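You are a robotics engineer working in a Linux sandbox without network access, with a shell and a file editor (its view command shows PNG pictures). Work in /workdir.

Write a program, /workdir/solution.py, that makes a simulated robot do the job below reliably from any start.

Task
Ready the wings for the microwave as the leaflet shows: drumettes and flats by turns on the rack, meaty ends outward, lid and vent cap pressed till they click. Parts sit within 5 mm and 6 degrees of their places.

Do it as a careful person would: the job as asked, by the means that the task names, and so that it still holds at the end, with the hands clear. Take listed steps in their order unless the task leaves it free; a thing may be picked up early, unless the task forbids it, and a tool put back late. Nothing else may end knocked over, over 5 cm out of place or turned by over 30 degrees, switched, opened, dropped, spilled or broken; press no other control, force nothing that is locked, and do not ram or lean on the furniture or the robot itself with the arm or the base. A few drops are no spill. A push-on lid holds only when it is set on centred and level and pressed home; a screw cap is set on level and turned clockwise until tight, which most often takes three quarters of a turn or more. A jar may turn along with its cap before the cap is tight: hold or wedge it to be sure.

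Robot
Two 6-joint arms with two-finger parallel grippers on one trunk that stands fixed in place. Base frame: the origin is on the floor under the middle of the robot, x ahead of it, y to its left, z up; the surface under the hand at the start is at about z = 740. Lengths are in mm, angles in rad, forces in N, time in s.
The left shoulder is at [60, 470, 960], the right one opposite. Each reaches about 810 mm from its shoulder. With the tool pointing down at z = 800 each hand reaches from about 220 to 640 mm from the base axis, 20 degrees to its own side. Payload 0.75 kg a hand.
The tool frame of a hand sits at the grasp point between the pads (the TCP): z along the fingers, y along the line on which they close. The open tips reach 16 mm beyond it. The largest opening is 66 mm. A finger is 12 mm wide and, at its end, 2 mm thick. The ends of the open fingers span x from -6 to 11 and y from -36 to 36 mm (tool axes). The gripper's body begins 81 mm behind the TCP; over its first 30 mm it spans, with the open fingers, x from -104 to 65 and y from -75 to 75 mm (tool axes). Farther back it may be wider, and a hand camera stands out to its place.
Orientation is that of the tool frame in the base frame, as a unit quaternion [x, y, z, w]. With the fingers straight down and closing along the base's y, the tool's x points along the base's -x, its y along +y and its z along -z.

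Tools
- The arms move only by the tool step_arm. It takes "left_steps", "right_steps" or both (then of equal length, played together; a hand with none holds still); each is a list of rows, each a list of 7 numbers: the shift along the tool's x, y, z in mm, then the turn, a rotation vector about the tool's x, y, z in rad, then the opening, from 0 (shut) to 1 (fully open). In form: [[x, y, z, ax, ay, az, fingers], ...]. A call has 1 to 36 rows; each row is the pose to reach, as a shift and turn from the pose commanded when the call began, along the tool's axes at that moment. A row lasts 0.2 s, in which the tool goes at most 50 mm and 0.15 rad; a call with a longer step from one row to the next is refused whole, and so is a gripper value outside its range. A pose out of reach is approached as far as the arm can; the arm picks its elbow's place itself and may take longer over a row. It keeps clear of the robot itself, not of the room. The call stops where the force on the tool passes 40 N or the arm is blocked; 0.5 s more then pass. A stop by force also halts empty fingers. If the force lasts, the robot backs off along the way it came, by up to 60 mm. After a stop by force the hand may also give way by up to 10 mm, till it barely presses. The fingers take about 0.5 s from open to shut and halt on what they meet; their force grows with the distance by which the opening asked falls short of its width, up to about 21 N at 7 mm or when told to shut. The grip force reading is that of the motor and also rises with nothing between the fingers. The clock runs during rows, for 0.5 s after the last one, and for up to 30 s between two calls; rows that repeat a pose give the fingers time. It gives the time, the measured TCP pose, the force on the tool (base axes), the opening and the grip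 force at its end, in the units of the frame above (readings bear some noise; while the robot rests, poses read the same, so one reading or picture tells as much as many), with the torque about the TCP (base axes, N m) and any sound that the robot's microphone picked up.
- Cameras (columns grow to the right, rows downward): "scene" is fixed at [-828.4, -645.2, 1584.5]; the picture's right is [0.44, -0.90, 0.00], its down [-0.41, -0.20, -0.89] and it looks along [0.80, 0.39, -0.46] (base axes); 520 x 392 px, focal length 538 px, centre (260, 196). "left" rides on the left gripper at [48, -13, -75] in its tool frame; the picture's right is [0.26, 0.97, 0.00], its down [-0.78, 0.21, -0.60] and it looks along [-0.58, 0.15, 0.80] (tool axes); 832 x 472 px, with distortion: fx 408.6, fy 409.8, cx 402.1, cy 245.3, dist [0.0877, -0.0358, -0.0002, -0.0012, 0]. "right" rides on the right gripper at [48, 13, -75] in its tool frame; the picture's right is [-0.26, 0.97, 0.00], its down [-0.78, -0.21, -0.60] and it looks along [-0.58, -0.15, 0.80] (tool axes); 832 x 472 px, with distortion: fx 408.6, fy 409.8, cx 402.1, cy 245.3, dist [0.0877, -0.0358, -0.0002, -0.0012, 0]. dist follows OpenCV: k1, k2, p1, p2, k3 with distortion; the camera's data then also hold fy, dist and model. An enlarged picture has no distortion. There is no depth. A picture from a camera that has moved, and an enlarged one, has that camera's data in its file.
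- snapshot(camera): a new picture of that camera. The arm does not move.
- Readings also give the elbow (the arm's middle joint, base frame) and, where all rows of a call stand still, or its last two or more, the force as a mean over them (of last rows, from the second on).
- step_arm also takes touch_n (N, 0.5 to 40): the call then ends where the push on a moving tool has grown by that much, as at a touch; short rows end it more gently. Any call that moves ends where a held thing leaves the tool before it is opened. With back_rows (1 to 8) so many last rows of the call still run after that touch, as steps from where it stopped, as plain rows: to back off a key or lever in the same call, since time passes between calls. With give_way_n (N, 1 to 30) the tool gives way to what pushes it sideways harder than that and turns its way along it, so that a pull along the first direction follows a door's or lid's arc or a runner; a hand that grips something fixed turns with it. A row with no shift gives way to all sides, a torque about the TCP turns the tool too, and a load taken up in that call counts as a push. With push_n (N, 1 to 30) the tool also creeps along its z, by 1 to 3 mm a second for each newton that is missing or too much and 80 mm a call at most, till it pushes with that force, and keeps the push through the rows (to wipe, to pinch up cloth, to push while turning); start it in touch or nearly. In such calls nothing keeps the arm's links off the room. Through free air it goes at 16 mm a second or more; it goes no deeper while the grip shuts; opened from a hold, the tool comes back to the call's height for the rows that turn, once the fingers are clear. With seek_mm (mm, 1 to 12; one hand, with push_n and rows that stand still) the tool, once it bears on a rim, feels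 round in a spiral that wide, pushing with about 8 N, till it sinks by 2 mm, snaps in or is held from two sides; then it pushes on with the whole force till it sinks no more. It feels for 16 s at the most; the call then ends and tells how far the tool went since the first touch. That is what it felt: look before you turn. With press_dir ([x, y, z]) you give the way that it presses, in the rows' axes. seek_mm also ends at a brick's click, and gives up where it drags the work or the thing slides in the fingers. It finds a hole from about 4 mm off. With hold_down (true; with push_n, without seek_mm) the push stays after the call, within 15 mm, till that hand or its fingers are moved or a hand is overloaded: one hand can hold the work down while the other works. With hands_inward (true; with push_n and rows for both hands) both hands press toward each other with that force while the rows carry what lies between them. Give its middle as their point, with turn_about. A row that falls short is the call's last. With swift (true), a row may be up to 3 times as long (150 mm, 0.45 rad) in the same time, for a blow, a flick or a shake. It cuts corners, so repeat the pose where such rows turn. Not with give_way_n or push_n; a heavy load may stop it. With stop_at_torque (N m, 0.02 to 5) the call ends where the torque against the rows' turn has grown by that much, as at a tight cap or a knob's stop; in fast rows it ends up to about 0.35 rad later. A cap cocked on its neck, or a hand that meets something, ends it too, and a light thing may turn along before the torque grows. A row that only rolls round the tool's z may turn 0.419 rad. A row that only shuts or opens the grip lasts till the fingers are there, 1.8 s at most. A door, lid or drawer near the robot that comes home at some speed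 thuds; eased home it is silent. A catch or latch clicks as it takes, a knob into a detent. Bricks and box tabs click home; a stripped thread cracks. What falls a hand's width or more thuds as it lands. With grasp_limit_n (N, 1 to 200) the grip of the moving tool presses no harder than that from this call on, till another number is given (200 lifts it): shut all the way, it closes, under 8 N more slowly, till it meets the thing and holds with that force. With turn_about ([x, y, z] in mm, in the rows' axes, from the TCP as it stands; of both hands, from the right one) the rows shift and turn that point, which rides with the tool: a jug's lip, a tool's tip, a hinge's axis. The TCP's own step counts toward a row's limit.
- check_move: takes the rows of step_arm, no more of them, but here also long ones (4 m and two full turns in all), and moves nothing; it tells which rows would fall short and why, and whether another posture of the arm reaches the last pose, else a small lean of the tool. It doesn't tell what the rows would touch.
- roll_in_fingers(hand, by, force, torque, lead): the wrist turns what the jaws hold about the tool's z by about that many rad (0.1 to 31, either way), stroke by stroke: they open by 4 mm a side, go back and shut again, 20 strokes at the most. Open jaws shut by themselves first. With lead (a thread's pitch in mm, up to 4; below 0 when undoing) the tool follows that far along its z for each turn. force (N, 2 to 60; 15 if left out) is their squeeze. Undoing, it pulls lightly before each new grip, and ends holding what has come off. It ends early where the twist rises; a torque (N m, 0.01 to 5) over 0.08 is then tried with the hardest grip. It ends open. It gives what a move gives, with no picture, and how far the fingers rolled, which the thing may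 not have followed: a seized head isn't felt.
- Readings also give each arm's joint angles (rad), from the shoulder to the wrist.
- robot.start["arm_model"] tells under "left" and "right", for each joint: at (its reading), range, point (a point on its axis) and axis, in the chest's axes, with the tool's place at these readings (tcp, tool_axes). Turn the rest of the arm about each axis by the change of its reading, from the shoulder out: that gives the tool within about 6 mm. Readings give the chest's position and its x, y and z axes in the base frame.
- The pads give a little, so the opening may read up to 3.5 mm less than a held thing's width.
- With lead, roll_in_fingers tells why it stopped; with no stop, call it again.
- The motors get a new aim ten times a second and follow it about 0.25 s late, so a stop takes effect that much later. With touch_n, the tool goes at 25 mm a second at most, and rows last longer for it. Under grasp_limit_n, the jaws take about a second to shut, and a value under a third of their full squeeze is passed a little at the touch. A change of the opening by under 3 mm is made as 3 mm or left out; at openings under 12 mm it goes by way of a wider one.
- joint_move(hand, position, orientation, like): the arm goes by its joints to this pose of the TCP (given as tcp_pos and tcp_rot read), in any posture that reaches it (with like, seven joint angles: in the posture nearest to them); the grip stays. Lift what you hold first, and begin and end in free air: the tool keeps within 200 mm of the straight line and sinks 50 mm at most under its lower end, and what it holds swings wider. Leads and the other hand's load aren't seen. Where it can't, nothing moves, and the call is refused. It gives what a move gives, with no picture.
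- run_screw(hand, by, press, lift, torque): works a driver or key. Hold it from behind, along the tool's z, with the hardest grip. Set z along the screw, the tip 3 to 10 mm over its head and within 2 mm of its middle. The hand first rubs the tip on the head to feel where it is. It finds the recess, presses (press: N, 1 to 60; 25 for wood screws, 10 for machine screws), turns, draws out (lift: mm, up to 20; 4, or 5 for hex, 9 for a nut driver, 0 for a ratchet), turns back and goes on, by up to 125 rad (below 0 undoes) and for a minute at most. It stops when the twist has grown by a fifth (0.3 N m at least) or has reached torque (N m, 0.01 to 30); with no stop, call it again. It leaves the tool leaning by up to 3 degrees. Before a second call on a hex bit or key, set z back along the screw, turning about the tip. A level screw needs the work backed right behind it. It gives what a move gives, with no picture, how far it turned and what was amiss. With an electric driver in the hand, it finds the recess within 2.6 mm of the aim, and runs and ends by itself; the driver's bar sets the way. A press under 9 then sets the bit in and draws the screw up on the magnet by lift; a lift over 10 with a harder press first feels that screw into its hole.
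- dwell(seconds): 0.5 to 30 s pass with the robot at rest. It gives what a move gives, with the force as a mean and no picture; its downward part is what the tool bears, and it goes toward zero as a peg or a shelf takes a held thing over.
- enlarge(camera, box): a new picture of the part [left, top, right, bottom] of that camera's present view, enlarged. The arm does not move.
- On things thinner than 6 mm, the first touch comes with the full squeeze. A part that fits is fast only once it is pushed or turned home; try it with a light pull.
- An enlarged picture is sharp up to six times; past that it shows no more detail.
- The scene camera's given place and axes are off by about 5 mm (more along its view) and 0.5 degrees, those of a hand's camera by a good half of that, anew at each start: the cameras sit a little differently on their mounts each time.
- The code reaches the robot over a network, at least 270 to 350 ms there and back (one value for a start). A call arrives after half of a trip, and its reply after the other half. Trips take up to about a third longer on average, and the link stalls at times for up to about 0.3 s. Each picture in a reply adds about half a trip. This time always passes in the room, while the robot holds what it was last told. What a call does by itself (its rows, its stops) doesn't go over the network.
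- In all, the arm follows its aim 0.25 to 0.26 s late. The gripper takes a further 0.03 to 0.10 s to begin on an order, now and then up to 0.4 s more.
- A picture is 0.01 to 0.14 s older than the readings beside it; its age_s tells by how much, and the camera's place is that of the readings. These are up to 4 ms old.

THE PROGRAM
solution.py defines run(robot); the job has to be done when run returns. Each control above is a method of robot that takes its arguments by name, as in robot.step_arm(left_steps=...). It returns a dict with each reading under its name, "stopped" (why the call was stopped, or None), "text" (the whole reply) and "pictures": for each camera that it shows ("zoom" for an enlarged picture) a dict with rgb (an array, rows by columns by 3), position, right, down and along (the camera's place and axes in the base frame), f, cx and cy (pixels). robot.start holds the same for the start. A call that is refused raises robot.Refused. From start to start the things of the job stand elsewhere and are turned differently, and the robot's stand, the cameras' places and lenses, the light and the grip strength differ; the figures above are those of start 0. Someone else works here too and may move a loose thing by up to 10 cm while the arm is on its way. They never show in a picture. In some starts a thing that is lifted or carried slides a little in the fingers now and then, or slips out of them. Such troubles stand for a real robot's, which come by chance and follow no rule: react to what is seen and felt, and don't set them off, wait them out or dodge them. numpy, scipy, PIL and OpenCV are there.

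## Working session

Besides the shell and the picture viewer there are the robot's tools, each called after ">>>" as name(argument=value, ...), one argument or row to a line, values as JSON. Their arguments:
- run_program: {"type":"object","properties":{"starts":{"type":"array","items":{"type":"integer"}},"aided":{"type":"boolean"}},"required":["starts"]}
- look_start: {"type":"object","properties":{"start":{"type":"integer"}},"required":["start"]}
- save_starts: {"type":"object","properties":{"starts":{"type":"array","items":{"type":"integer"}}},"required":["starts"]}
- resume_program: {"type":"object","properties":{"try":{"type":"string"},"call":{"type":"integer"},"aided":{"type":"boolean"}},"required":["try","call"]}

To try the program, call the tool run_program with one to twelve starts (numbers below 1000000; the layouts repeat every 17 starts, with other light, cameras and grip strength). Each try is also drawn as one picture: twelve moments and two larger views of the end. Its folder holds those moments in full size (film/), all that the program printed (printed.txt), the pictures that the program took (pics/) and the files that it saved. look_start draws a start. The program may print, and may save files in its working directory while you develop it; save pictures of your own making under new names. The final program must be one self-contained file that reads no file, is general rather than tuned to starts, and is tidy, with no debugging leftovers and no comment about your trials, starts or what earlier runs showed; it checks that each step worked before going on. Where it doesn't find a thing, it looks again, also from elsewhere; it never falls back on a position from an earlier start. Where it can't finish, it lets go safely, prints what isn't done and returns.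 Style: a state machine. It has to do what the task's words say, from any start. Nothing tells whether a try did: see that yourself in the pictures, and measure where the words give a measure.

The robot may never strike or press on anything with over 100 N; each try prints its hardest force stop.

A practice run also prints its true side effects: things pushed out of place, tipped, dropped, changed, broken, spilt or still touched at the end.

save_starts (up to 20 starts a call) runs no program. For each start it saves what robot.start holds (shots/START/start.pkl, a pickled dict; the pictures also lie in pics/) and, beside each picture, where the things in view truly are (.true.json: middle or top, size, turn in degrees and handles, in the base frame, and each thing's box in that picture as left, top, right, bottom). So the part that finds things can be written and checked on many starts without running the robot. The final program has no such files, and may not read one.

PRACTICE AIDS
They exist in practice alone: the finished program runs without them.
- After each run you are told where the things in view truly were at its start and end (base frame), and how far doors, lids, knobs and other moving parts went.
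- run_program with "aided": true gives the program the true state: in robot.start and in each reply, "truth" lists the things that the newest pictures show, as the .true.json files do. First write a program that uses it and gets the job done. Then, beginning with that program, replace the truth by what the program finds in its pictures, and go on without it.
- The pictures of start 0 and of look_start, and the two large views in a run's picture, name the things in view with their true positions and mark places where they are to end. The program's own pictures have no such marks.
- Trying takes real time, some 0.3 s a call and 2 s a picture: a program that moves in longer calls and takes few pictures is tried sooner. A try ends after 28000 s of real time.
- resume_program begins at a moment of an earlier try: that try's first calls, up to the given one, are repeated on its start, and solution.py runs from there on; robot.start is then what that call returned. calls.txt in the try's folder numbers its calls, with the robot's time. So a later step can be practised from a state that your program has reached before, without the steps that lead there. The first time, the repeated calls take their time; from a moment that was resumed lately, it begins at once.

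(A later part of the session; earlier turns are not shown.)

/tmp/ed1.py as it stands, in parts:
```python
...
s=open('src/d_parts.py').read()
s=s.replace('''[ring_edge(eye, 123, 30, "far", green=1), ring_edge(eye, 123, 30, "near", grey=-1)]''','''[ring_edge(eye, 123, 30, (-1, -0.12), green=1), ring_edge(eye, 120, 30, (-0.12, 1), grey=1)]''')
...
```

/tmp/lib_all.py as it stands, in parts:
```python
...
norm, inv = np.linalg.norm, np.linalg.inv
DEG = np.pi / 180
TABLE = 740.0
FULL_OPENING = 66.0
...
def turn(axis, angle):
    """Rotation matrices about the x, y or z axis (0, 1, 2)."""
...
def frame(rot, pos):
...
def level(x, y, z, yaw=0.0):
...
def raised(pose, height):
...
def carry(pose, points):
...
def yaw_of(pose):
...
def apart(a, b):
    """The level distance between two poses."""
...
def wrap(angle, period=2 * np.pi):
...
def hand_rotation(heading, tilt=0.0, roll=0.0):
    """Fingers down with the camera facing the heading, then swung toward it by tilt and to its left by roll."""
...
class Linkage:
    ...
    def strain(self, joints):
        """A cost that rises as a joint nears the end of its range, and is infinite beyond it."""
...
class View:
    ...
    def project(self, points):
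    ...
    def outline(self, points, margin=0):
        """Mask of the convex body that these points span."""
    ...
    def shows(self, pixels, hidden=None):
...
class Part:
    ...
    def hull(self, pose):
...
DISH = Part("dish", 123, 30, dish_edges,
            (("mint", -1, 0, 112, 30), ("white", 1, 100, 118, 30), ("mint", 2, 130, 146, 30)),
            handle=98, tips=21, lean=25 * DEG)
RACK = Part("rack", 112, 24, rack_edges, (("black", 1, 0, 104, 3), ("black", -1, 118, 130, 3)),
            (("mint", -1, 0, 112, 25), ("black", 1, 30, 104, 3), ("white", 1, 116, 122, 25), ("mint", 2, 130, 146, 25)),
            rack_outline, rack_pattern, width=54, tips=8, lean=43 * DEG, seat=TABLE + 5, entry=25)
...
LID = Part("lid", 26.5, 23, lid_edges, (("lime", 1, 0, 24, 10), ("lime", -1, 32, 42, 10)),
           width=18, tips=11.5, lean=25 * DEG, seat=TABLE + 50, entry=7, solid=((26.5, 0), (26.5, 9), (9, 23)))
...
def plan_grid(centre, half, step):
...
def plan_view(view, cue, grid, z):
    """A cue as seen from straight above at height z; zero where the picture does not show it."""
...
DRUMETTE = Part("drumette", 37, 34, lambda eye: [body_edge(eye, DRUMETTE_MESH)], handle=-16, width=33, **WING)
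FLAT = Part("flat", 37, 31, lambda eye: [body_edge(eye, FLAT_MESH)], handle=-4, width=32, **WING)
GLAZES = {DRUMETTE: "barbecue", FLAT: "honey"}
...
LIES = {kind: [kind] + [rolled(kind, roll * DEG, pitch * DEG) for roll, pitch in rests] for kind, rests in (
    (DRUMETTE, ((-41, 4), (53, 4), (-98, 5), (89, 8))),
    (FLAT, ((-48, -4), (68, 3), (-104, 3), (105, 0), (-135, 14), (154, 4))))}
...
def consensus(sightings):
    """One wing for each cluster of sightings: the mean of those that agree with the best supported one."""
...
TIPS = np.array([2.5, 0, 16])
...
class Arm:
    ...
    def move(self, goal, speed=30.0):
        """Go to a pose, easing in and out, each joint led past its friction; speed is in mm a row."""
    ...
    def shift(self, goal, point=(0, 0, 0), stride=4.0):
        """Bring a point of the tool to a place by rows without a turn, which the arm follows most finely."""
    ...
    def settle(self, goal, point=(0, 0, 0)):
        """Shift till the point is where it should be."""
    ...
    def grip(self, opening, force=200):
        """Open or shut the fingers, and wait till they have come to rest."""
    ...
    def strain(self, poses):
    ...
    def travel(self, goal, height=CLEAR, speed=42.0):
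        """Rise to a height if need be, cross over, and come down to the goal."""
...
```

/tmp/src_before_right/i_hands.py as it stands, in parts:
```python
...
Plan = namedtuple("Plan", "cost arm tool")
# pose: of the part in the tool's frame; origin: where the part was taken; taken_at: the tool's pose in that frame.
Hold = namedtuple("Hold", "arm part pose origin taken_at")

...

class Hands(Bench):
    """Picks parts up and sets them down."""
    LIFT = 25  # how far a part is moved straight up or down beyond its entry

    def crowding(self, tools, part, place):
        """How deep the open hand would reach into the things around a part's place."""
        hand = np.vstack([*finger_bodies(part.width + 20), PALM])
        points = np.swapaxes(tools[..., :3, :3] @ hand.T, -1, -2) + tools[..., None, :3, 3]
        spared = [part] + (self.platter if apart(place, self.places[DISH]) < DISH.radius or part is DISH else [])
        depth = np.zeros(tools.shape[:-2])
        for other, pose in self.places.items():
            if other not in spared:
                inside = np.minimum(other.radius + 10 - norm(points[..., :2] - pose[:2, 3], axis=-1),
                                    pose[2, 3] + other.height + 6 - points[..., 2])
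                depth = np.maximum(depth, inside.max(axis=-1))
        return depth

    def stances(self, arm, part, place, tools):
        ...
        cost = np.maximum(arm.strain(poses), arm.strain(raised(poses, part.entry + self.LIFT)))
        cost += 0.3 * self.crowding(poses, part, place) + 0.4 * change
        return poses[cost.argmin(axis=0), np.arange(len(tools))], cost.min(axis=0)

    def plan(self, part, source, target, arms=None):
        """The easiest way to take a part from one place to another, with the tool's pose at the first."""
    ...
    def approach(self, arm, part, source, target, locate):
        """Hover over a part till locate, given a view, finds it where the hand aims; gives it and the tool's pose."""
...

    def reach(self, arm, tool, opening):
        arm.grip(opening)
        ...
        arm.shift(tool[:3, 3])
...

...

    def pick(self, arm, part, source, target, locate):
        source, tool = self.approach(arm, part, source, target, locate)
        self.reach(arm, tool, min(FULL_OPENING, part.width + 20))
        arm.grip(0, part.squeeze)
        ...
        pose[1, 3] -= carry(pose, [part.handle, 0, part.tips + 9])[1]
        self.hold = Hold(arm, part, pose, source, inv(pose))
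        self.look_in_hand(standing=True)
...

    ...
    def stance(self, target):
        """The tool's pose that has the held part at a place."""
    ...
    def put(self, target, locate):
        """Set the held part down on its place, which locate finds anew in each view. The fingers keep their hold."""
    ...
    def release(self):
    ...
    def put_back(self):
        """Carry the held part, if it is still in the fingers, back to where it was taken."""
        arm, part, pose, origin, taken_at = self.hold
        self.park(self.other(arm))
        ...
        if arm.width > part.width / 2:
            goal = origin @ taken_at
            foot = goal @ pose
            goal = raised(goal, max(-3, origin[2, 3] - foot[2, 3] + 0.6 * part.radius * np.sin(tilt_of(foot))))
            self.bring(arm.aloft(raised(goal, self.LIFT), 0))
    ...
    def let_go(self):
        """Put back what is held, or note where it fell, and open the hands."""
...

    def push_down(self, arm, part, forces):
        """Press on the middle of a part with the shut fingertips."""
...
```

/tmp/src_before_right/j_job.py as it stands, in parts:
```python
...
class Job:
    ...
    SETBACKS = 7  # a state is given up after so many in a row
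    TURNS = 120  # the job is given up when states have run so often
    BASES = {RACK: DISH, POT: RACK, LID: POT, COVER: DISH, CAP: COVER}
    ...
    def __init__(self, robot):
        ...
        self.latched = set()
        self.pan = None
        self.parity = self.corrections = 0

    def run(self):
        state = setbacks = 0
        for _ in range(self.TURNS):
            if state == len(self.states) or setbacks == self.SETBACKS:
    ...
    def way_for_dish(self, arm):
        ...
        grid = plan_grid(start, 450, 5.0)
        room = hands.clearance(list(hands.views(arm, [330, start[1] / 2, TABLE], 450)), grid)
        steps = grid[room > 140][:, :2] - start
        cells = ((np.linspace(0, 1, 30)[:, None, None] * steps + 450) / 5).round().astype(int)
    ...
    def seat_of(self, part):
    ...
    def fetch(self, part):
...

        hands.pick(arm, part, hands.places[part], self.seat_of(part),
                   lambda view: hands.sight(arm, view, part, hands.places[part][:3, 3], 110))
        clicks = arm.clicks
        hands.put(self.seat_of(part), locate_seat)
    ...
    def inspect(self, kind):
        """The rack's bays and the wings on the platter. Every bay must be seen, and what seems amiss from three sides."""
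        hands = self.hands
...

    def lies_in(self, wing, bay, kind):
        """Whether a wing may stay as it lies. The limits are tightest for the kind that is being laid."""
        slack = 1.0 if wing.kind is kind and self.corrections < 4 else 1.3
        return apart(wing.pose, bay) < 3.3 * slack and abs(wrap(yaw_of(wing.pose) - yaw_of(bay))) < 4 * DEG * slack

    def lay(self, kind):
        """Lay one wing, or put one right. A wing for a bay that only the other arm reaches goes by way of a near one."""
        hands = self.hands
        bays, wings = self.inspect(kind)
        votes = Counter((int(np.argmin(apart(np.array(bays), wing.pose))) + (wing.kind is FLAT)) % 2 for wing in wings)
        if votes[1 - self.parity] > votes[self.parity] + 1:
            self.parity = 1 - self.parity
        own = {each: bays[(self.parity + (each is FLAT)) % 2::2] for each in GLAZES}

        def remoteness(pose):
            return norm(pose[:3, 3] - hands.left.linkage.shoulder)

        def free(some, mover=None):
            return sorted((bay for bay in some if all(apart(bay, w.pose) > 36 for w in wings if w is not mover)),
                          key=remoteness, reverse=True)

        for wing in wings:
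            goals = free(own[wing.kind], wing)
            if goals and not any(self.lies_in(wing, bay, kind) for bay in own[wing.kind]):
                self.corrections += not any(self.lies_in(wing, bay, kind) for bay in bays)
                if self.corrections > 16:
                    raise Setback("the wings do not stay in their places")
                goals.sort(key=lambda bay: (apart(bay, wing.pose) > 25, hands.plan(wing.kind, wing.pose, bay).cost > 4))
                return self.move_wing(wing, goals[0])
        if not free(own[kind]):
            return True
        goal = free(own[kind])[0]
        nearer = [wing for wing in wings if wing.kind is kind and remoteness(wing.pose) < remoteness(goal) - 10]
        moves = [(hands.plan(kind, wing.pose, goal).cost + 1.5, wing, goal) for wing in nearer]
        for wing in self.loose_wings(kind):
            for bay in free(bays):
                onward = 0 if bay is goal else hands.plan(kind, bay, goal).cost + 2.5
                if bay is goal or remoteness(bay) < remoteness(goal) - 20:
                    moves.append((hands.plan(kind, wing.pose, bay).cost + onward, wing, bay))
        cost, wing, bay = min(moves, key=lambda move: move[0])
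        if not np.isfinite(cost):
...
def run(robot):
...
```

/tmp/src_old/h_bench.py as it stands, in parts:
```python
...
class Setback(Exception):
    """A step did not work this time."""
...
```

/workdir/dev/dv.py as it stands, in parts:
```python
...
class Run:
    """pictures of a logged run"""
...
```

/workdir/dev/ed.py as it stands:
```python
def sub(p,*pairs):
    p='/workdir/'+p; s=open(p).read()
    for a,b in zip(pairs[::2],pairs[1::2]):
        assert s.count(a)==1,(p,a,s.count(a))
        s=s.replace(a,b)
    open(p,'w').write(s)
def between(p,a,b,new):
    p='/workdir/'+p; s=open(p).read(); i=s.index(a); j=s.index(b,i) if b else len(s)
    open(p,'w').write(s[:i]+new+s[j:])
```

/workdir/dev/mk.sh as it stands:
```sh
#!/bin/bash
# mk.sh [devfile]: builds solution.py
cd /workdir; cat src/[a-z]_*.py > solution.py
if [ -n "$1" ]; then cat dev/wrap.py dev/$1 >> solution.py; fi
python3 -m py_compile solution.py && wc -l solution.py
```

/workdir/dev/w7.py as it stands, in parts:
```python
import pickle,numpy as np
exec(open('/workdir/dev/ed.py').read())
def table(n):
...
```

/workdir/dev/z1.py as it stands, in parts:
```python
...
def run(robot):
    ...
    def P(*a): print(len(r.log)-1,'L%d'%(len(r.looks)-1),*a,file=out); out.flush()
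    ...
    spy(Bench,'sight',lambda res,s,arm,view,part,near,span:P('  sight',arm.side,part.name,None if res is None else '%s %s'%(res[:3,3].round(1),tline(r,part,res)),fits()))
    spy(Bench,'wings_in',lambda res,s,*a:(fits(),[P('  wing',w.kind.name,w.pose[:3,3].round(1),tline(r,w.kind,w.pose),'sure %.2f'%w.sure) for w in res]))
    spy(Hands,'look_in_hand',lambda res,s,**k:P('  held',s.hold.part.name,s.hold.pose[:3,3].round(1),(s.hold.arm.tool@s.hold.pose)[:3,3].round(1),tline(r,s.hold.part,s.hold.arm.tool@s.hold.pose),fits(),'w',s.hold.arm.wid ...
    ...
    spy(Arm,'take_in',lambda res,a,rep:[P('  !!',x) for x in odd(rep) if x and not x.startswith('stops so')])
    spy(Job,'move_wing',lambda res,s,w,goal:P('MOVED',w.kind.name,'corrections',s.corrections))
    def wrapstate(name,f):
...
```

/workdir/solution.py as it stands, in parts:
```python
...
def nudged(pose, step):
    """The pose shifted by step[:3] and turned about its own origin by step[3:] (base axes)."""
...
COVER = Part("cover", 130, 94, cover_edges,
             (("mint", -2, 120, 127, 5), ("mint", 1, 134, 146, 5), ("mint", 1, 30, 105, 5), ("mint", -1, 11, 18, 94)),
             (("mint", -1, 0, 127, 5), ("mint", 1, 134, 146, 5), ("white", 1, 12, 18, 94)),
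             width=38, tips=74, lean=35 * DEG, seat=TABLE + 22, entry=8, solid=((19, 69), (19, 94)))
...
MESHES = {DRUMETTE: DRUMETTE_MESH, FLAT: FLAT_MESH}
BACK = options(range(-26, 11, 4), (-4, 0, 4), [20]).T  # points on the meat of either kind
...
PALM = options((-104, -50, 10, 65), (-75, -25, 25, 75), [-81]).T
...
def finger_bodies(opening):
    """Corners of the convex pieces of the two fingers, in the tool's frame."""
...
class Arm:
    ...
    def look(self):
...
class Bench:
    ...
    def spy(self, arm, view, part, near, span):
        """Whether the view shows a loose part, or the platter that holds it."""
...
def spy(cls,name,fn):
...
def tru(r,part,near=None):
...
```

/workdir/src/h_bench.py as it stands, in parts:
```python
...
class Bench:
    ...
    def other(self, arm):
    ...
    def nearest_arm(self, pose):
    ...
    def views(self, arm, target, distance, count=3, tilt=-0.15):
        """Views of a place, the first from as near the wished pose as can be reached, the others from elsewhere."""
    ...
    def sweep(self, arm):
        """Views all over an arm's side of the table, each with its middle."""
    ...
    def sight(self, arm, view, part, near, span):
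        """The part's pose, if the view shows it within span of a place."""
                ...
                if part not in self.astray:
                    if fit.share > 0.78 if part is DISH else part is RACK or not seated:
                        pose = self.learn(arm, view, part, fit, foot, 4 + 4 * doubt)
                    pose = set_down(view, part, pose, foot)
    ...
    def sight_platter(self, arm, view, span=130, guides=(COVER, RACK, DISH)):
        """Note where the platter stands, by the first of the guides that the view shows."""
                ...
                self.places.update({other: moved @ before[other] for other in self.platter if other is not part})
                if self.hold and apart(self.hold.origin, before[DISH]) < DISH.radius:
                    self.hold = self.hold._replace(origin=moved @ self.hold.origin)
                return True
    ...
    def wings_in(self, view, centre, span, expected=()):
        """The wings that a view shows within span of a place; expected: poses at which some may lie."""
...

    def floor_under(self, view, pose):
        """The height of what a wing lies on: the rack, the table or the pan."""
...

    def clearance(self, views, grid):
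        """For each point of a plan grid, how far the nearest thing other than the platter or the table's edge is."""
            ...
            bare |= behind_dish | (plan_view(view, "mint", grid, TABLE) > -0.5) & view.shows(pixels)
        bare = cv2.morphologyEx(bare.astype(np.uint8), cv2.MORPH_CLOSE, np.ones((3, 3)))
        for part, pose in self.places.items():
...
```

View /tmp/a.png

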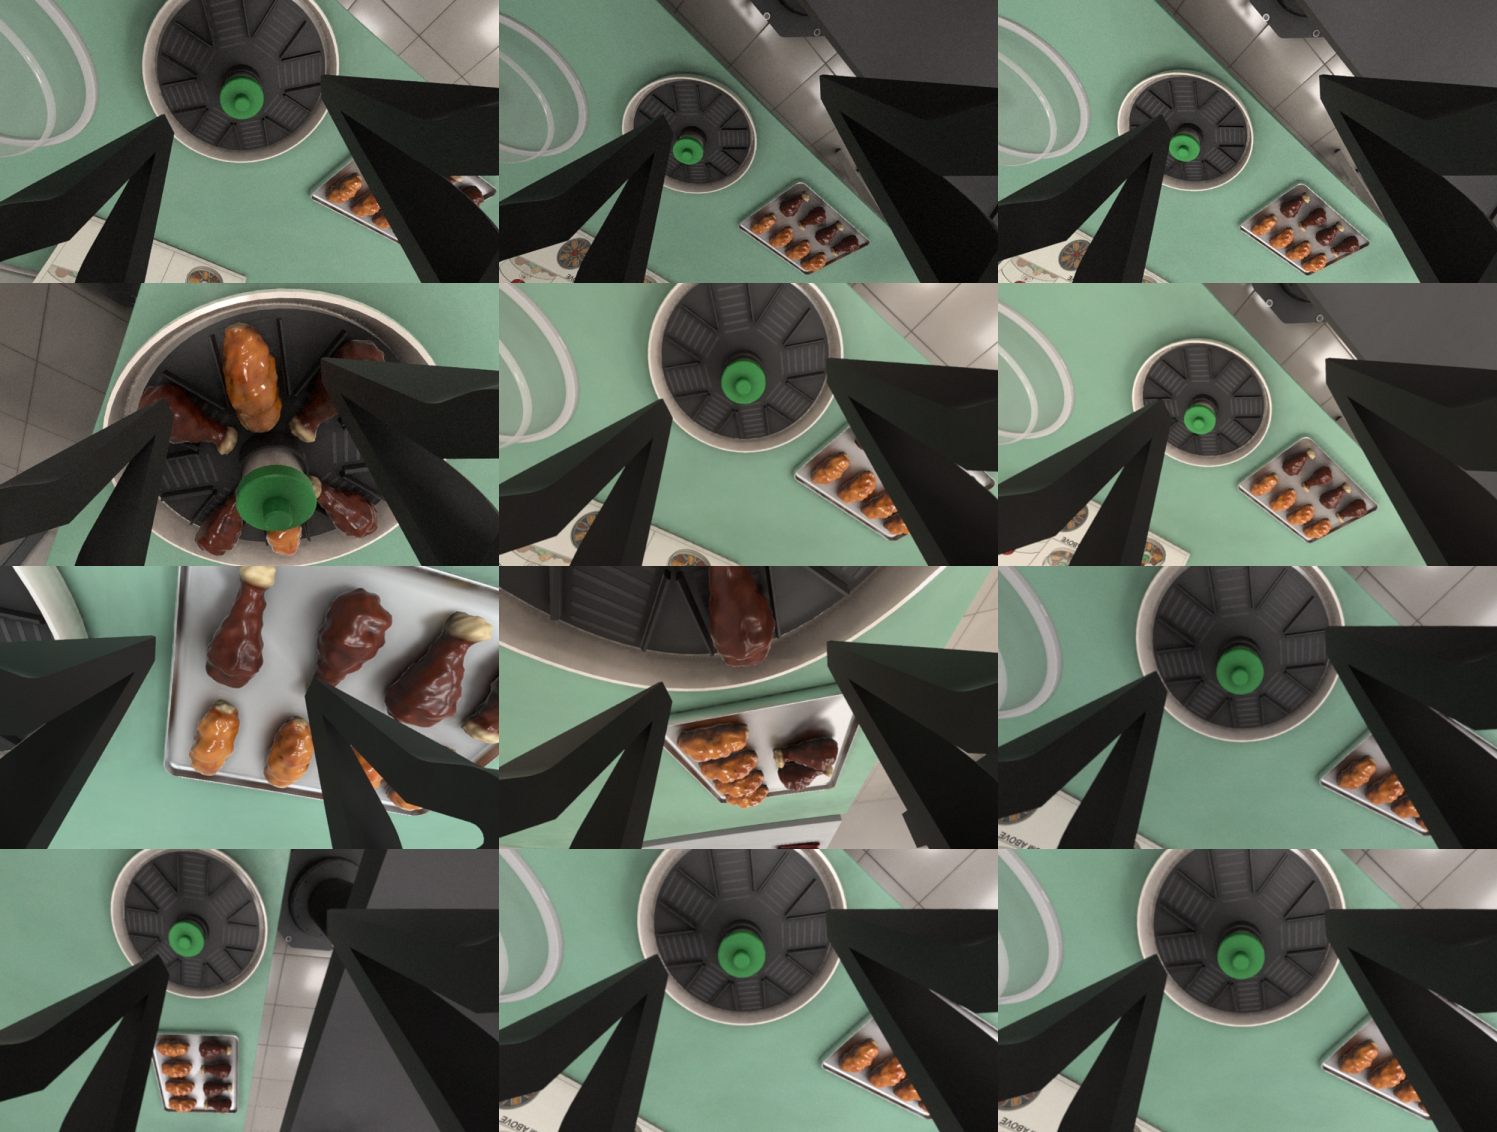

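```bash
cd /workdir; cat > /tmp/e2.py <<'E'
exec(open('/workdir/dev/ed.py').read())
# bench
between('src/h_bench.py','    def clearance(','        bare = cv2.morph','''    def clearance(self, views, grid, spared):
        """For each point of a plan grid, how far the table's edge or the nearest thing but the spared body is."""
        bare = np.zeros(grid.shape[:2], bool)
        for view in views:
            pixels = view.project(grid + [0, 0, TABLE])
            behind = view.shows(pixels, 1 - view.outline(spared, 6))
            bare |= behind | (plan_view(view, "mint", grid, TABLE) > -0.5) & view.shows(pixels)
''')
sub('src/h_bench.py','''                    if fit.share > 0.78 if part is DISH else part is RACK or not seated:
''','''                    if part is RACK or not seated or (part is DISH and fit.share > 0.78):
''')
sub('src/h_bench.py','''    def floor_under(''','''    def wing_at(self, arm, kind, place):
        """The wing of a kind that lies near a place, as seen from two sides."""
        sightings = [wing for view in self.views(arm, place[:3, 3] + [0, 0, 15], 240, 2)
                     for wing in self.wings_in(view, place[:3, 3], 80) if wing.kind is kind]
        if not sightings:
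            raise Setback(f"the {kind.name} is no longer where it was")
        return min(consensus(sightings), key=lambda wing: apart(wing.pose, place))

    def floor_under(''')
# hands
sub('src/i_hands.py','''# pose: of the part in the tool's frame; origin: where the part was taken; taken_at: the tool's pose in that frame.
Hold = namedtuple("Hold", "arm part pose origin taken_at")''','''# pose: of the part in the tool's frame; refuge: where it is set down if it cannot go on, as a rule where it was
# taken; taken_at: the tool's pose in the part's frame when it was taken.
Hold = namedtuple("Hold", "arm part pose refuge taken_at")''')
sub('src/i_hands.py','''class Hands(Bench):''','''def rolling_grips(lie):
    """Tool poses, in a rolled wing's frame, that take it and that set it down: a pair for either way of the hand."""
    leans = np.sign(lie.roll) * np.array([25 * DEG, -np.clip(abs(lie.roll) - 25 * DEG, 20 * DEG, 45 * DEG)])
    rot = turn(0, leans) @ hand_rotation(np.array([[0], [np.pi]]))
    return frame(rot, [lie.handle, 0, 15.5]) @ level(*[0, 0, 4] - TIPS)


class Hands(Bench):''')
between('src/i_hands.py','    def pick(','        self.reach(arm, tool, min(FULL','''    def pick(self, arm, part, source, tool, refuge=None):
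''')
sub('src/i_hands.py','Hold(arm, part, pose, source, inv(pose))','Hold(arm, part, pose, source if refuge is None else refuge, inv(pose))')
sub('src/i_hands.py','''    def reach(self''','''    def approach_wing(self, arm, wing, target):
        """Hover over a wing; gives it as it is seen from there, and the tool's pose."""
        def locate(view):
            nonlocal wing
            seen = [other for other in self.wings_in(view, wing.pose[:3, 3], 30, [wing.pose]) if other.kind is wing.kind]
            if not seen:
                return None
            wing = min(seen, key=lambda other: apart(other.pose, wing.pose))
            return wing.pose

        tool = self.approach(arm, wing.kind, wing.pose, target, locate)[1]
        return wing, tool

    def reach(self''')
sub('src/i_hands.py','''        """Carry the held part, if it is still in the fingers, back to where it was taken."""
        arm, part, pose, origin, taken_at = self.hold''','''        """Carry the held part, if it is still in the fingers, to its refuge."""
        arm, part, pose, refuge, taken_at = self.hold''','goal = origin @ taken_at','goal = refuge @ taken_at','max(-3, origin[2, 3]','max(-3, refuge[2, 3]')
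sub('src/h_bench.py','apart(self.hold.origin, before[DISH])','apart(self.hold.refuge, before[DISH])','_replace(origin=moved @ self.hold.origin)','_replace(refuge=moved @ self.hold.refuge)')
sub('src/i_hands.py','''    def push_down(''','''    def berth(self, wing):
        """An arm that reaches a wing, and a place on the bare table where that arm has room to roll it over."""
        arm = self.plan(wing.kind, wing.pose, wing.pose).arm
        middle = np.array([430, 0.7 * arm.linkage.shoulder[1], TABLE])
        grid = plan_grid(middle, 360, 5.0)
        room = self.clearance(list(self.views(arm, middle, 450)), grid, wing.kind.hull(wing.pose))
        points, room = grid[::6, ::6].reshape(-1, 1, 3)[room[::6, ::6].ravel() > 65], room[::6, ::6].ravel()
        places = frame(turn(2, np.arange(12) * np.pi / 6), points + [0, 0, TABLE])
        tools = places[:, :, None, None, None] @ np.array([rolling_grips(lie) for lie in LIES[wing.kind][3:5]])
        cost = arm.strain(tools) + 0.3 * self.crowding(tools, wing.kind, level(*middle) @ level(0, 1000, 0))
        cost = cost.max(axis=-1).min(axis=-1).max(axis=-1) + np.maximum(0, 140 - room[room > 65, None]) / 20
        best = places.reshape(-1, 4, 4)[np.argsort(cost, axis=None)[:min(24, np.isfinite(cost).sum())]]
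        for place in best:
            if self.plan(wing.kind, wing.pose, place, [arm]).cost < self.plan(wing.kind, wing.pose, wing.pose).cost + 2:
                return arm, place
        raise Setback(f"there is no room to turn the {wing.kind.name} over")

    def roll_back(self, arm, wing):
        """Take a rolled wing with the hand leaning one way, and set it down with the hand leaning the other."""
        pairs = wing.pose @ rolling_grips(wing.lie)
        cost = (arm.strain(pairs) + 0.3 * self.crowding(pairs, wing.kind, wing.pose)).max(axis=1)
        if cost.min() > 5:
            raise Setback(f"the {wing.kind.name} lies awkwardly")
        first, last = pairs[np.argmin(cost)]
        arm.travel(raised(first, 60))
        arm.grip(wing.kind.width + 15)
        arm.move(first @ level(0, 0, -30), 15)
        arm.shift(first[:3, 3])
        arm.settle(first[:3, 3])
        arm.grip(0, wing.kind.squeeze)
        arm.shift(first[:3, 3] + [0, 0, 20])
        arm.move(raised(last, 20))
        arm.shift(last[:3, 3] + [0, 0, 5])
        arm.grip(arm.width + 11)
        arm.shift(carry(arm.tool, [0, 0, -35]))
        arm.grip(FULL_OPENING)

    def set_upright(self, wing):
        """Carry a wing to the bare table and roll it onto its flat underside; gives its pose."""
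        arm, place = self.berth(wing)
        wing, tool = self.approach_wing(arm, wing, place)
        self.pick(arm, wing.lie or wing.kind, wing.pose, tool, place)
        self.let_go()
        for _ in range(5):
            wing = self.wing_at(arm, wing.kind, place)
            if wing.lie in (wing.kind, None):
                break
            self.roll_back(arm, wing)
            place = wing.pose
        return wing.pose

    def push_down(''')
# job
sub('src/j_job.py','''        room = hands.clearance(list(hands.views(arm, [330, start[1] / 2, TABLE], 450)), grid)
''','''        views = list(hands.views(arm, [330, start[1] / 2, TABLE], 450))
        room = hands.clearance(views, grid, DISH.hull(hands.places[DISH]))
''')
sub('src/j_job.py','''        hands.pick(arm, part, hands.places[part], self.seat_of(part),
                   lambda view: hands.sight(arm, view, part, hands.places[part][:3, 3], 110))
''','''        source, tool = hands.approach(arm, part, hands.places[part], self.seat_of(part),
                                      lambda view: hands.sight(arm, view, part, hands.places[part][:3, 3], 110))
        hands.pick(arm, part, source, tool)
''')
between('src/j_job.py','    def lies_in(','\n\ndef run(','''    def lies_in(self, wing, bay, kind):
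        """Whether a wing may stay as it lies. The limits are tightest for the kind that is being laid."""
        slack = 1.0 if wing.kind is kind and self.corrections < 4 else 1.3
        return (wing.lie is wing.kind and apart(wing.pose, bay) < 3.3 * slack
                and abs(wrap(yaw_of(wing.pose) - yaw_of(bay))) < 4 * DEG * slack)

    def lay(self, kind):
        """Lay one wing, or put one right."""
        hands = self.hands
        bays, wings = self.inspect(kind)
        votes = Counter((int(np.argmin(apart(np.array(bays), wing.pose))) + (wing.kind is FLAT)) % 2 for wing in wings)
        if votes[1 - self.parity] > votes[self.parity] + 1:
            self.parity = 1 - self.parity
        own = {each: bays[(self.parity + (each is FLAT)) % 2::2] for each in GLAZES}

        def free(some, mover=None):
            others = [wing.pose for wing in wings if wing is not mover]
            return sorted((bay for bay in some if all(apart(bay, pose) > 36 for pose in others)),
                          key=self.remoteness, reverse=True)

        misplaced = [wing for wing in wings if not any(self.lies_in(wing, bay, kind) for bay in own[wing.kind])]
        if misplaced:
            wing = max(misplaced, key=lambda wing: bool(free(own[wing.kind], wing)))
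            self.corrections += not any(self.lies_in(wing, bay, kind) for bay in bays)
            if self.corrections > 16:
                raise Setback("the wings do not stay in their places")
            goals = free(own[wing.kind], wing)
            if not goals or wing.lie is not wing.kind:
                return self.lay_aside(wing)
            goals.sort(key=lambda bay: (apart(bay, wing.pose) > 25, hands.plan(wing.kind, wing.pose, bay).cost > 4))
            return self.move_wing(wing, goals[0])
        for wanted in (DRUMETTE, kind):
            if free(own[wanted]):
                return self.fill(free(own[wanted])[0], wanted, wings, free(bays))
        return True

    def remoteness(self, pose):
        """The wings come from the left, so the bays are filled from the right."""
        return norm(pose[:3, 3] - self.hands.left.linkage.shoulder)

    def fill(self, goal, kind, wings, free_bays):
        """Bring a wing to a bay, or to a nearer one from which the other arm can take it on."""
        hands = self.hands
        moves = [(hands.plan(kind, wing.pose, goal).cost + 1.5, wing, goal) for wing in wings
                 if wing.kind is kind and self.remoteness(wing.pose) < self.remoteness(goal) - 10]
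        for wing in self.loose_wings(kind):
            for bay in free_bays:
                if bay is goal or self.remoteness(bay) < self.remoteness(goal) - 20:
                    onward = 0 if bay is goal else hands.plan(kind, bay, goal).cost + 2.5
                    moves.append((hands.plan(kind, wing.pose, bay).cost + onward + 2 * (wing.lie is not kind), wing, bay))
        cost, wing, bay = min(moves, key=lambda move: move[0])
        if not np.isfinite(cost):
            raise Setback(f"no {kind.name} can be brought to the rack")
        return self.move_wing(wing, bay)

    def loose_wings(self, kind):
        """Wings of a kind that lie in reach off the platter: where such were last seen, or else anywhere."""
        hands = self.hands

        def loose(view, middle):
            return [wing for wing in hands.wings_in(view, middle, 260)
                    if apart(wing.pose, hands.places[DISH]) > DISH.radius
                    and np.isfinite(hands.plan(wing.kind, wing.pose, wing.pose).cost)]

        leads = (wing.pose for arm in hands.arms for view, middle in hands.sweep(arm)
                 for wing in loose(view, middle) if wing.kind is kind)
        for place in itertools.chain(self.stores[::-1], leads):
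            for view in hands.views(hands.nearest_arm(place), place[:3, 3], 330, 2):
                wings = loose(view, place[:3, 3])
                if any(wing.kind is kind for wing in wings):
                    self.stores = [level(*np.mean([wing.pose[:3, 3] for wing in wings], axis=0))]
                    return [wing for wing in wings if wing.kind is kind]
        raise Setback(f"no {kind.name} is to be seen")

    def lay_aside(self, wing):
        self.stores.append(self.hands.set_upright(wing))
        return False

    def move_wing(self, wing, goal):
        hands = self.hands
        arm, bay = hands.plan(wing.kind, wing.pose, goal).arm, inv(hands.places[RACK]) @ goal

        def locate_bay(view):
            before = hands.places[DISH]
            seen = hands.sight_platter(arm, view, guides=(DISH, RACK, LID))
            if seen and apart(hands.places[DISH], before) > 8:
                seen = hands.sight(arm, view, RACK, hands.places[DISH][:3, 3], 15) is not None
            return hands.places[RACK] @ bay if seen else None

        wing, tool = hands.approach_wing(arm, wing, goal)
        if wing.lie is not wing.kind:
            return self.lay_aside(wing)
        hands.pick(arm, wing.kind, wing.pose, tool)
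        hands.put(goal, locate_bay)
        hands.release()
        return False
''')
sub('src/j_job.py','''        self.pan = None
''','''        self.stores = []  # places where loose wings lie
''')
E
python3 /tmp/e2.py; sed -n '/def sight(/,/return None/p' src/h_bench.py
```

```text
    def sight(self, arm, view, part, near, span):
        """The part's pose, if the view shows it within span of a place."""
        seated, known = part in self.platter, self.places.get(part)
        foot = part.seat if seated else TABLE
        doubt = 8 if len(arm.calibration.sightings) < 4 else 1
        spread = [5 + doubt, 5 + doubt, 1.5 * doubt, 0.008 * doubt, 0.008 * doubt, 0.05]
        if part in self.astray:
            foot, spread = known[2, 3], [8, 8, 12, 0.2, 0.2, 0.05]
        stencil = part.seated_stencil if seated and part.seated_stencil else part.stencil
        for guess in itertools.chain([] if known is None else [known], spot(view, stencil, near, span, foot)):
            if part in (DISH, COVER) and part not in self.astray:
                if see_through(view, guess) != (part is COVER and not seated):
                    continue
            fit = fit_part(view, part, guess, spread, self.screen(view, part, guess))
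            if fit.share > 0.55 and fit.count > 15 and np.trace(fit.covariance[:2, :2]) < (1.5 * spread[2]) ** 2:
                pose = fit.pose
                if part not in self.astray:
                    if part is RACK or not seated or (part is DISH and fit.share > 0.78):
                        pose = self.learn(arm, view, part, fit, foot, 4 + 4 * doubt)
                    pose = set_down(view, part, pose, foot)
                eighths = 0 if known is None else round((yaw_of(known) - yaw_of(pose)) / (np.pi / 4))
                self.places[part] = pose @ level(0, 0, 0, eighths * np.pi / 4)
                return self.places[part]
        return None
```

```bash
cd /workdir; cat > /tmp/e3.py <<'E'
exec(open('/workdir/dev/ed.py').read())
between('src/i_hands.py','    def crowding(','        depth = np.zeros','''    def crowding(self, tools, part, spared=()):
        """How deep the hand, opened for a part, would reach into the things on the table."""
        hand = np.vstack([*finger_bodies(part.width + 20), PALM])
        points = np.swapaxes(tools[..., :3, :3] @ hand.T, -1, -2) + tools[..., None, :3, 3]
''')
sub('src/i_hands.py','''        cost += 0.3 * self.crowding(poses, part, place) + 0.4 * change
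''','''        spared = [part] + (self.platter if apart(place, self.places[DISH]) < DISH.radius or part is DISH else [])
        cost += 0.3 * self.crowding(poses, part, spared) + 0.4 * change
''')
between('src/i_hands.py','    def berth(','        if cost.min() > 5','''    def rolling_cost(self, arm, lie, places):
        """For each place and either way of the hand, how hard it is to roll a wing back there."""
        tools = places[..., None, None, :, :] @ rolling_grips(lie)
        return (arm.strain(tools) + 0.3 * self.crowding(tools, lie)).max(axis=-1)

    def berth(self, wing):
        """An arm that reaches a wing, and a place on the bare table where that arm has room to roll it over."""
        plans = [self.plan(wing.kind, wing.pose, wing.pose, [arm]) for arm in self.arms]
        effort, arm, _ = min(plans, key=lambda plan: max(3, plan.cost))
        middle = np.array([430, 0.7 * arm.linkage.shoulder[1], TABLE])
        grid = plan_grid(middle, 360, 5.0)
        room = self.clearance(list(self.views(arm, middle, 450)), grid, wing.kind.hull(wing.pose))[::6, ::6]
        points = grid[::6, ::6][room > 65] + [0, 0, TABLE]
        places = frame(turn(2, np.arange(12) * np.pi / 6), points[:, None])
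        cost = np.max([self.rolling_cost(arm, lie, places).min(axis=-1) for lie in LIES[wing.kind][3:5]], axis=0)
        cost = (cost + np.maximum(0, 140 - room[room > 65, None]) / 20).ravel()
        for place in places.reshape(-1, 4, 4)[np.argsort(cost)[:min(60, (cost < 8).sum())]]:
            if self.plan(wing.kind, wing.pose, place, [arm]).cost < effort + 2:
                return arm, place
        raise Setback(f"there is no room to turn the {wing.kind.name} over")

    def roll_back(self, arm, wing):
        """Take a rolled wing with the hand leaning one way, and set it down with the hand leaning the other."""
        cost = self.rolling_cost(arm, wing.lie, wing.pose)
''')
sub('src/i_hands.py','''        if cost.min() > 5:''','''        if cost.min() > 8:''','first, last = pairs[np.argmin(cost)]','first, last = wing.pose @ rolling_grips(wing.lie)[np.argmin(cost)]')
sub('src/j_job.py','''            self.corrections += not any(self.lies_in(wing, bay, kind) for bay in bays)
            if self.corrections > 16:
                raise Setback("the wings do not stay in their places")
            goals = free(own[wing.kind], wing)
            if not goals or wing.lie is not wing.kind:
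                return self.lay_aside(wing)
''','''            goals = free(own[wing.kind], wing)
            if not goals or wing.lie is not wing.kind:
                return self.lay_aside(wing)
            if not any(self.lies_in(wing, bay, kind) for bay in bays):
                self.count_correction()
''','''    def lay_aside(self, wing):
        self.stores.append(self.hands.set_upright(wing))
''','''    def count_correction(self):
        self.corrections += 1
        if self.corrections > self.CORRECTIONS:
            raise Setback("the wings do not stay in their places")

    def lay_aside(self, wing):
        """Set a wing upright on the table, from where it is the next to be laid."""
        self.count_correction()
        self.stores = [self.hands.set_upright(wing)]
''','self.stores[::-1]','self.stores','''    TURNS = 120''','''    CORRECTIONS = 20  # the most wings that are put right
    TURNS = 120''')
sub('dev/z1.py',"""P('  wing',w.kind.name,w.pose""","""P('  wing',w.kind.name,w.lie and round(w.lie.roll/DEG),'%.2f'%w.share,w.pose""","""    spy(Job,'move_wing'""","""    spy(Hands,'berth',lambda res,s,w:P('BERTH',res[0].side,res[1][:3,3],round(np.degrees(yaw_of(res[1])))))
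    spy(Hands,'roll_back',lambda res,s,a,w:P('ROLLED BACK',round(w.lie.roll/DEG)))
    if 'inject' in g: inject(r,J,H,P)
    spy(Job,'move_wing'""")
open('dev/z7.py','w').write('''
def inject(r,J,H,P):
    rng=np.random.default_rng(int(abs(r.start['left_tcp_pos'][0]*10+r.start['right_tcp_pos'][1]*1000))); put=Hands.put; n=[0]
    def f(s,target,locate):
        arm,part=s.hold.arm,s.hold.part
        if part in MESHES and n[0]<4 and rng.random()<.4:
            n[0]+=1; a=s.hold.refuge; u=rng.choice([rng.uniform(0,.8),rng.uniform(.8,1.15),rng.uniform(.8,1.15)])
            place=raised(target,rng.uniform(45,70)); place[:2,3]=a[:2,3]+u*(target[:2,3]-a[:2,3])+rng.normal(0,8,2)
            try: tool=s.stance(place)
            except Setback: tool=raised(arm.tool,40)
            tool=nudged(tool,np.r_[0,0,0,tool[:3,0]*rng.uniform(-.5,.5)+rng.normal(0,.12,3)])
            if not np.isfinite(arm.strain(tool)): tool=raised(arm.tool,40)
            arm.travel(tool,850); arm.grip(50); arm.move(raised(arm.tool,40)); arm.look()
            t=tru(r,part,tool[:3,3]); P('INJECTED DROP',part.name,'u %.2f'%u,t); print('drop',part.name,t)
            raise Setback('injected')
        return put(s,target,locate)
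    Hands.put=f
'''+open('dev/z1.py').read())
E
python3 /tmp/e3.py; dev/mk.sh z7.py; python3 -m pyflakes solution.py 2>/dev/null | head; awk 'length>120{print FILENAME": "FNR}' src/*.py
cat > /tmp/q.py <<'E'
exec(open('/workdir/dev/dv.py').read())
R=Run('025_start33')
class Rb: start=R.start
H=Hands(Rb); H.places={DISH:level(350,-20,740),COVER:level(520,-400,740)}
import time
for kind in GLAZES:
  for p in ((450,300),(350,450),(550,250),(300,200)):
    places=frame(turn(2,np.arange(12)*np.pi/6),np.array([*p,740.]))
    print(kind.name,p,np.max([H.rolling_cost(H.left,lie,places).min(axis=-1) for lie in LIES[kind][3:5]],axis=0))
E
python3 /tmp/q.py
```

```text
1865 solution.py
src/i_hands.py: 87
src/j_job.py: 173
src/j_job.py: 246
drumette (450, 300) [0.02  inf  inf  inf 0.02 0.01 0.02  inf  inf  inf 0.27 0.02]
drumette (350, 450) [0.06 1.57  inf  inf  inf 0.07 0.02 0.45  inf  inf  inf 0.45]
drumette (550, 250) [ inf  inf  inf  inf  inf  inf  inf  inf  inf  inf  inf 0.07]
drumette (300, 200) [ inf  inf  inf 1.1  0.11 2.35  inf  inf  inf  inf 0.02 2.35]
flat (450, 300) [0.02  inf  inf  inf 0.06 0.01 0.02  inf  inf  inf 0.12 0.01]
flat (350, 450) [0.03 1.06  inf  inf  inf 0.18 0.03 0.79  inf  inf  inf 0.27]
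flat (550, 250) [ inf  inf  inf  inf  inf 0.95  inf  inf  inf  inf  inf 0.59]
flat (300, 200) [ inf  inf  inf 1.57 0.11 2.35  inf  inf  inf 1.97 0.11 2.35]
```

```bash
cd /workdir; cat > /tmp/e4.py <<'E'
exec(open('/workdir/dev/ed.py').read())
sub('src/i_hands.py','''        cost = self.rolling_cost(arm, wing.lie, wing.pose)
        if cost.min() > 8:
            raise Setback(f"the {wing.kind.name} lies awkwardly")
        first, last = wing.pose @ rolling_grips(wing.lie)[np.argmin(cost)]
''','''        first, last = wing.pose @ rolling_grips(wing.lie)[np.argmin(self.rolling_cost(arm, wing.lie, wing.pose))]
''','''            if wing.lie in (wing.kind, None):''','''            if wing.lie in (wing.kind, None) or self.rolling_cost(arm, wing.lie, wing.pose).min() > 8:''',
'''            seen = [other for other in self.wings_in(view, wing.pose[:3, 3], 30, [wing.pose]) if other.kind is wing.kind]
            if not seen:
                return None
            wing = min(seen, key=lambda other: apart(other.pose, wing.pose))
''','''            seen = [w for w in self.wings_in(view, wing.pose[:3, 3], 30, [wing.pose]) if w.kind is wing.kind]
            if not seen:
                return None
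            wing = min(seen, key=lambda w: apart(w.pose, wing.pose))
''')
sub('src/j_job.py','''"""The rack's bays and the wings on the platter. Every bay must be seen, and what seems amiss from three sides."""''','''"""The rack's bays and the wings on the platter. Each bay must be seen, and what is amiss from three sides."""''',
'''                    moves.append((hands.plan(kind, wing.pose, bay).cost + onward + 2 * (wing.lie is not kind), wing, bay))
''','''                    cost = hands.plan(kind, wing.pose, bay).cost + onward + 2 * (wing.lie is not kind)
                    moves.append((cost, wing, bay))
''')
E
python3 /tmp/e4.py; dev/mk.sh z7.py
```

```text
1863 solution.py
```

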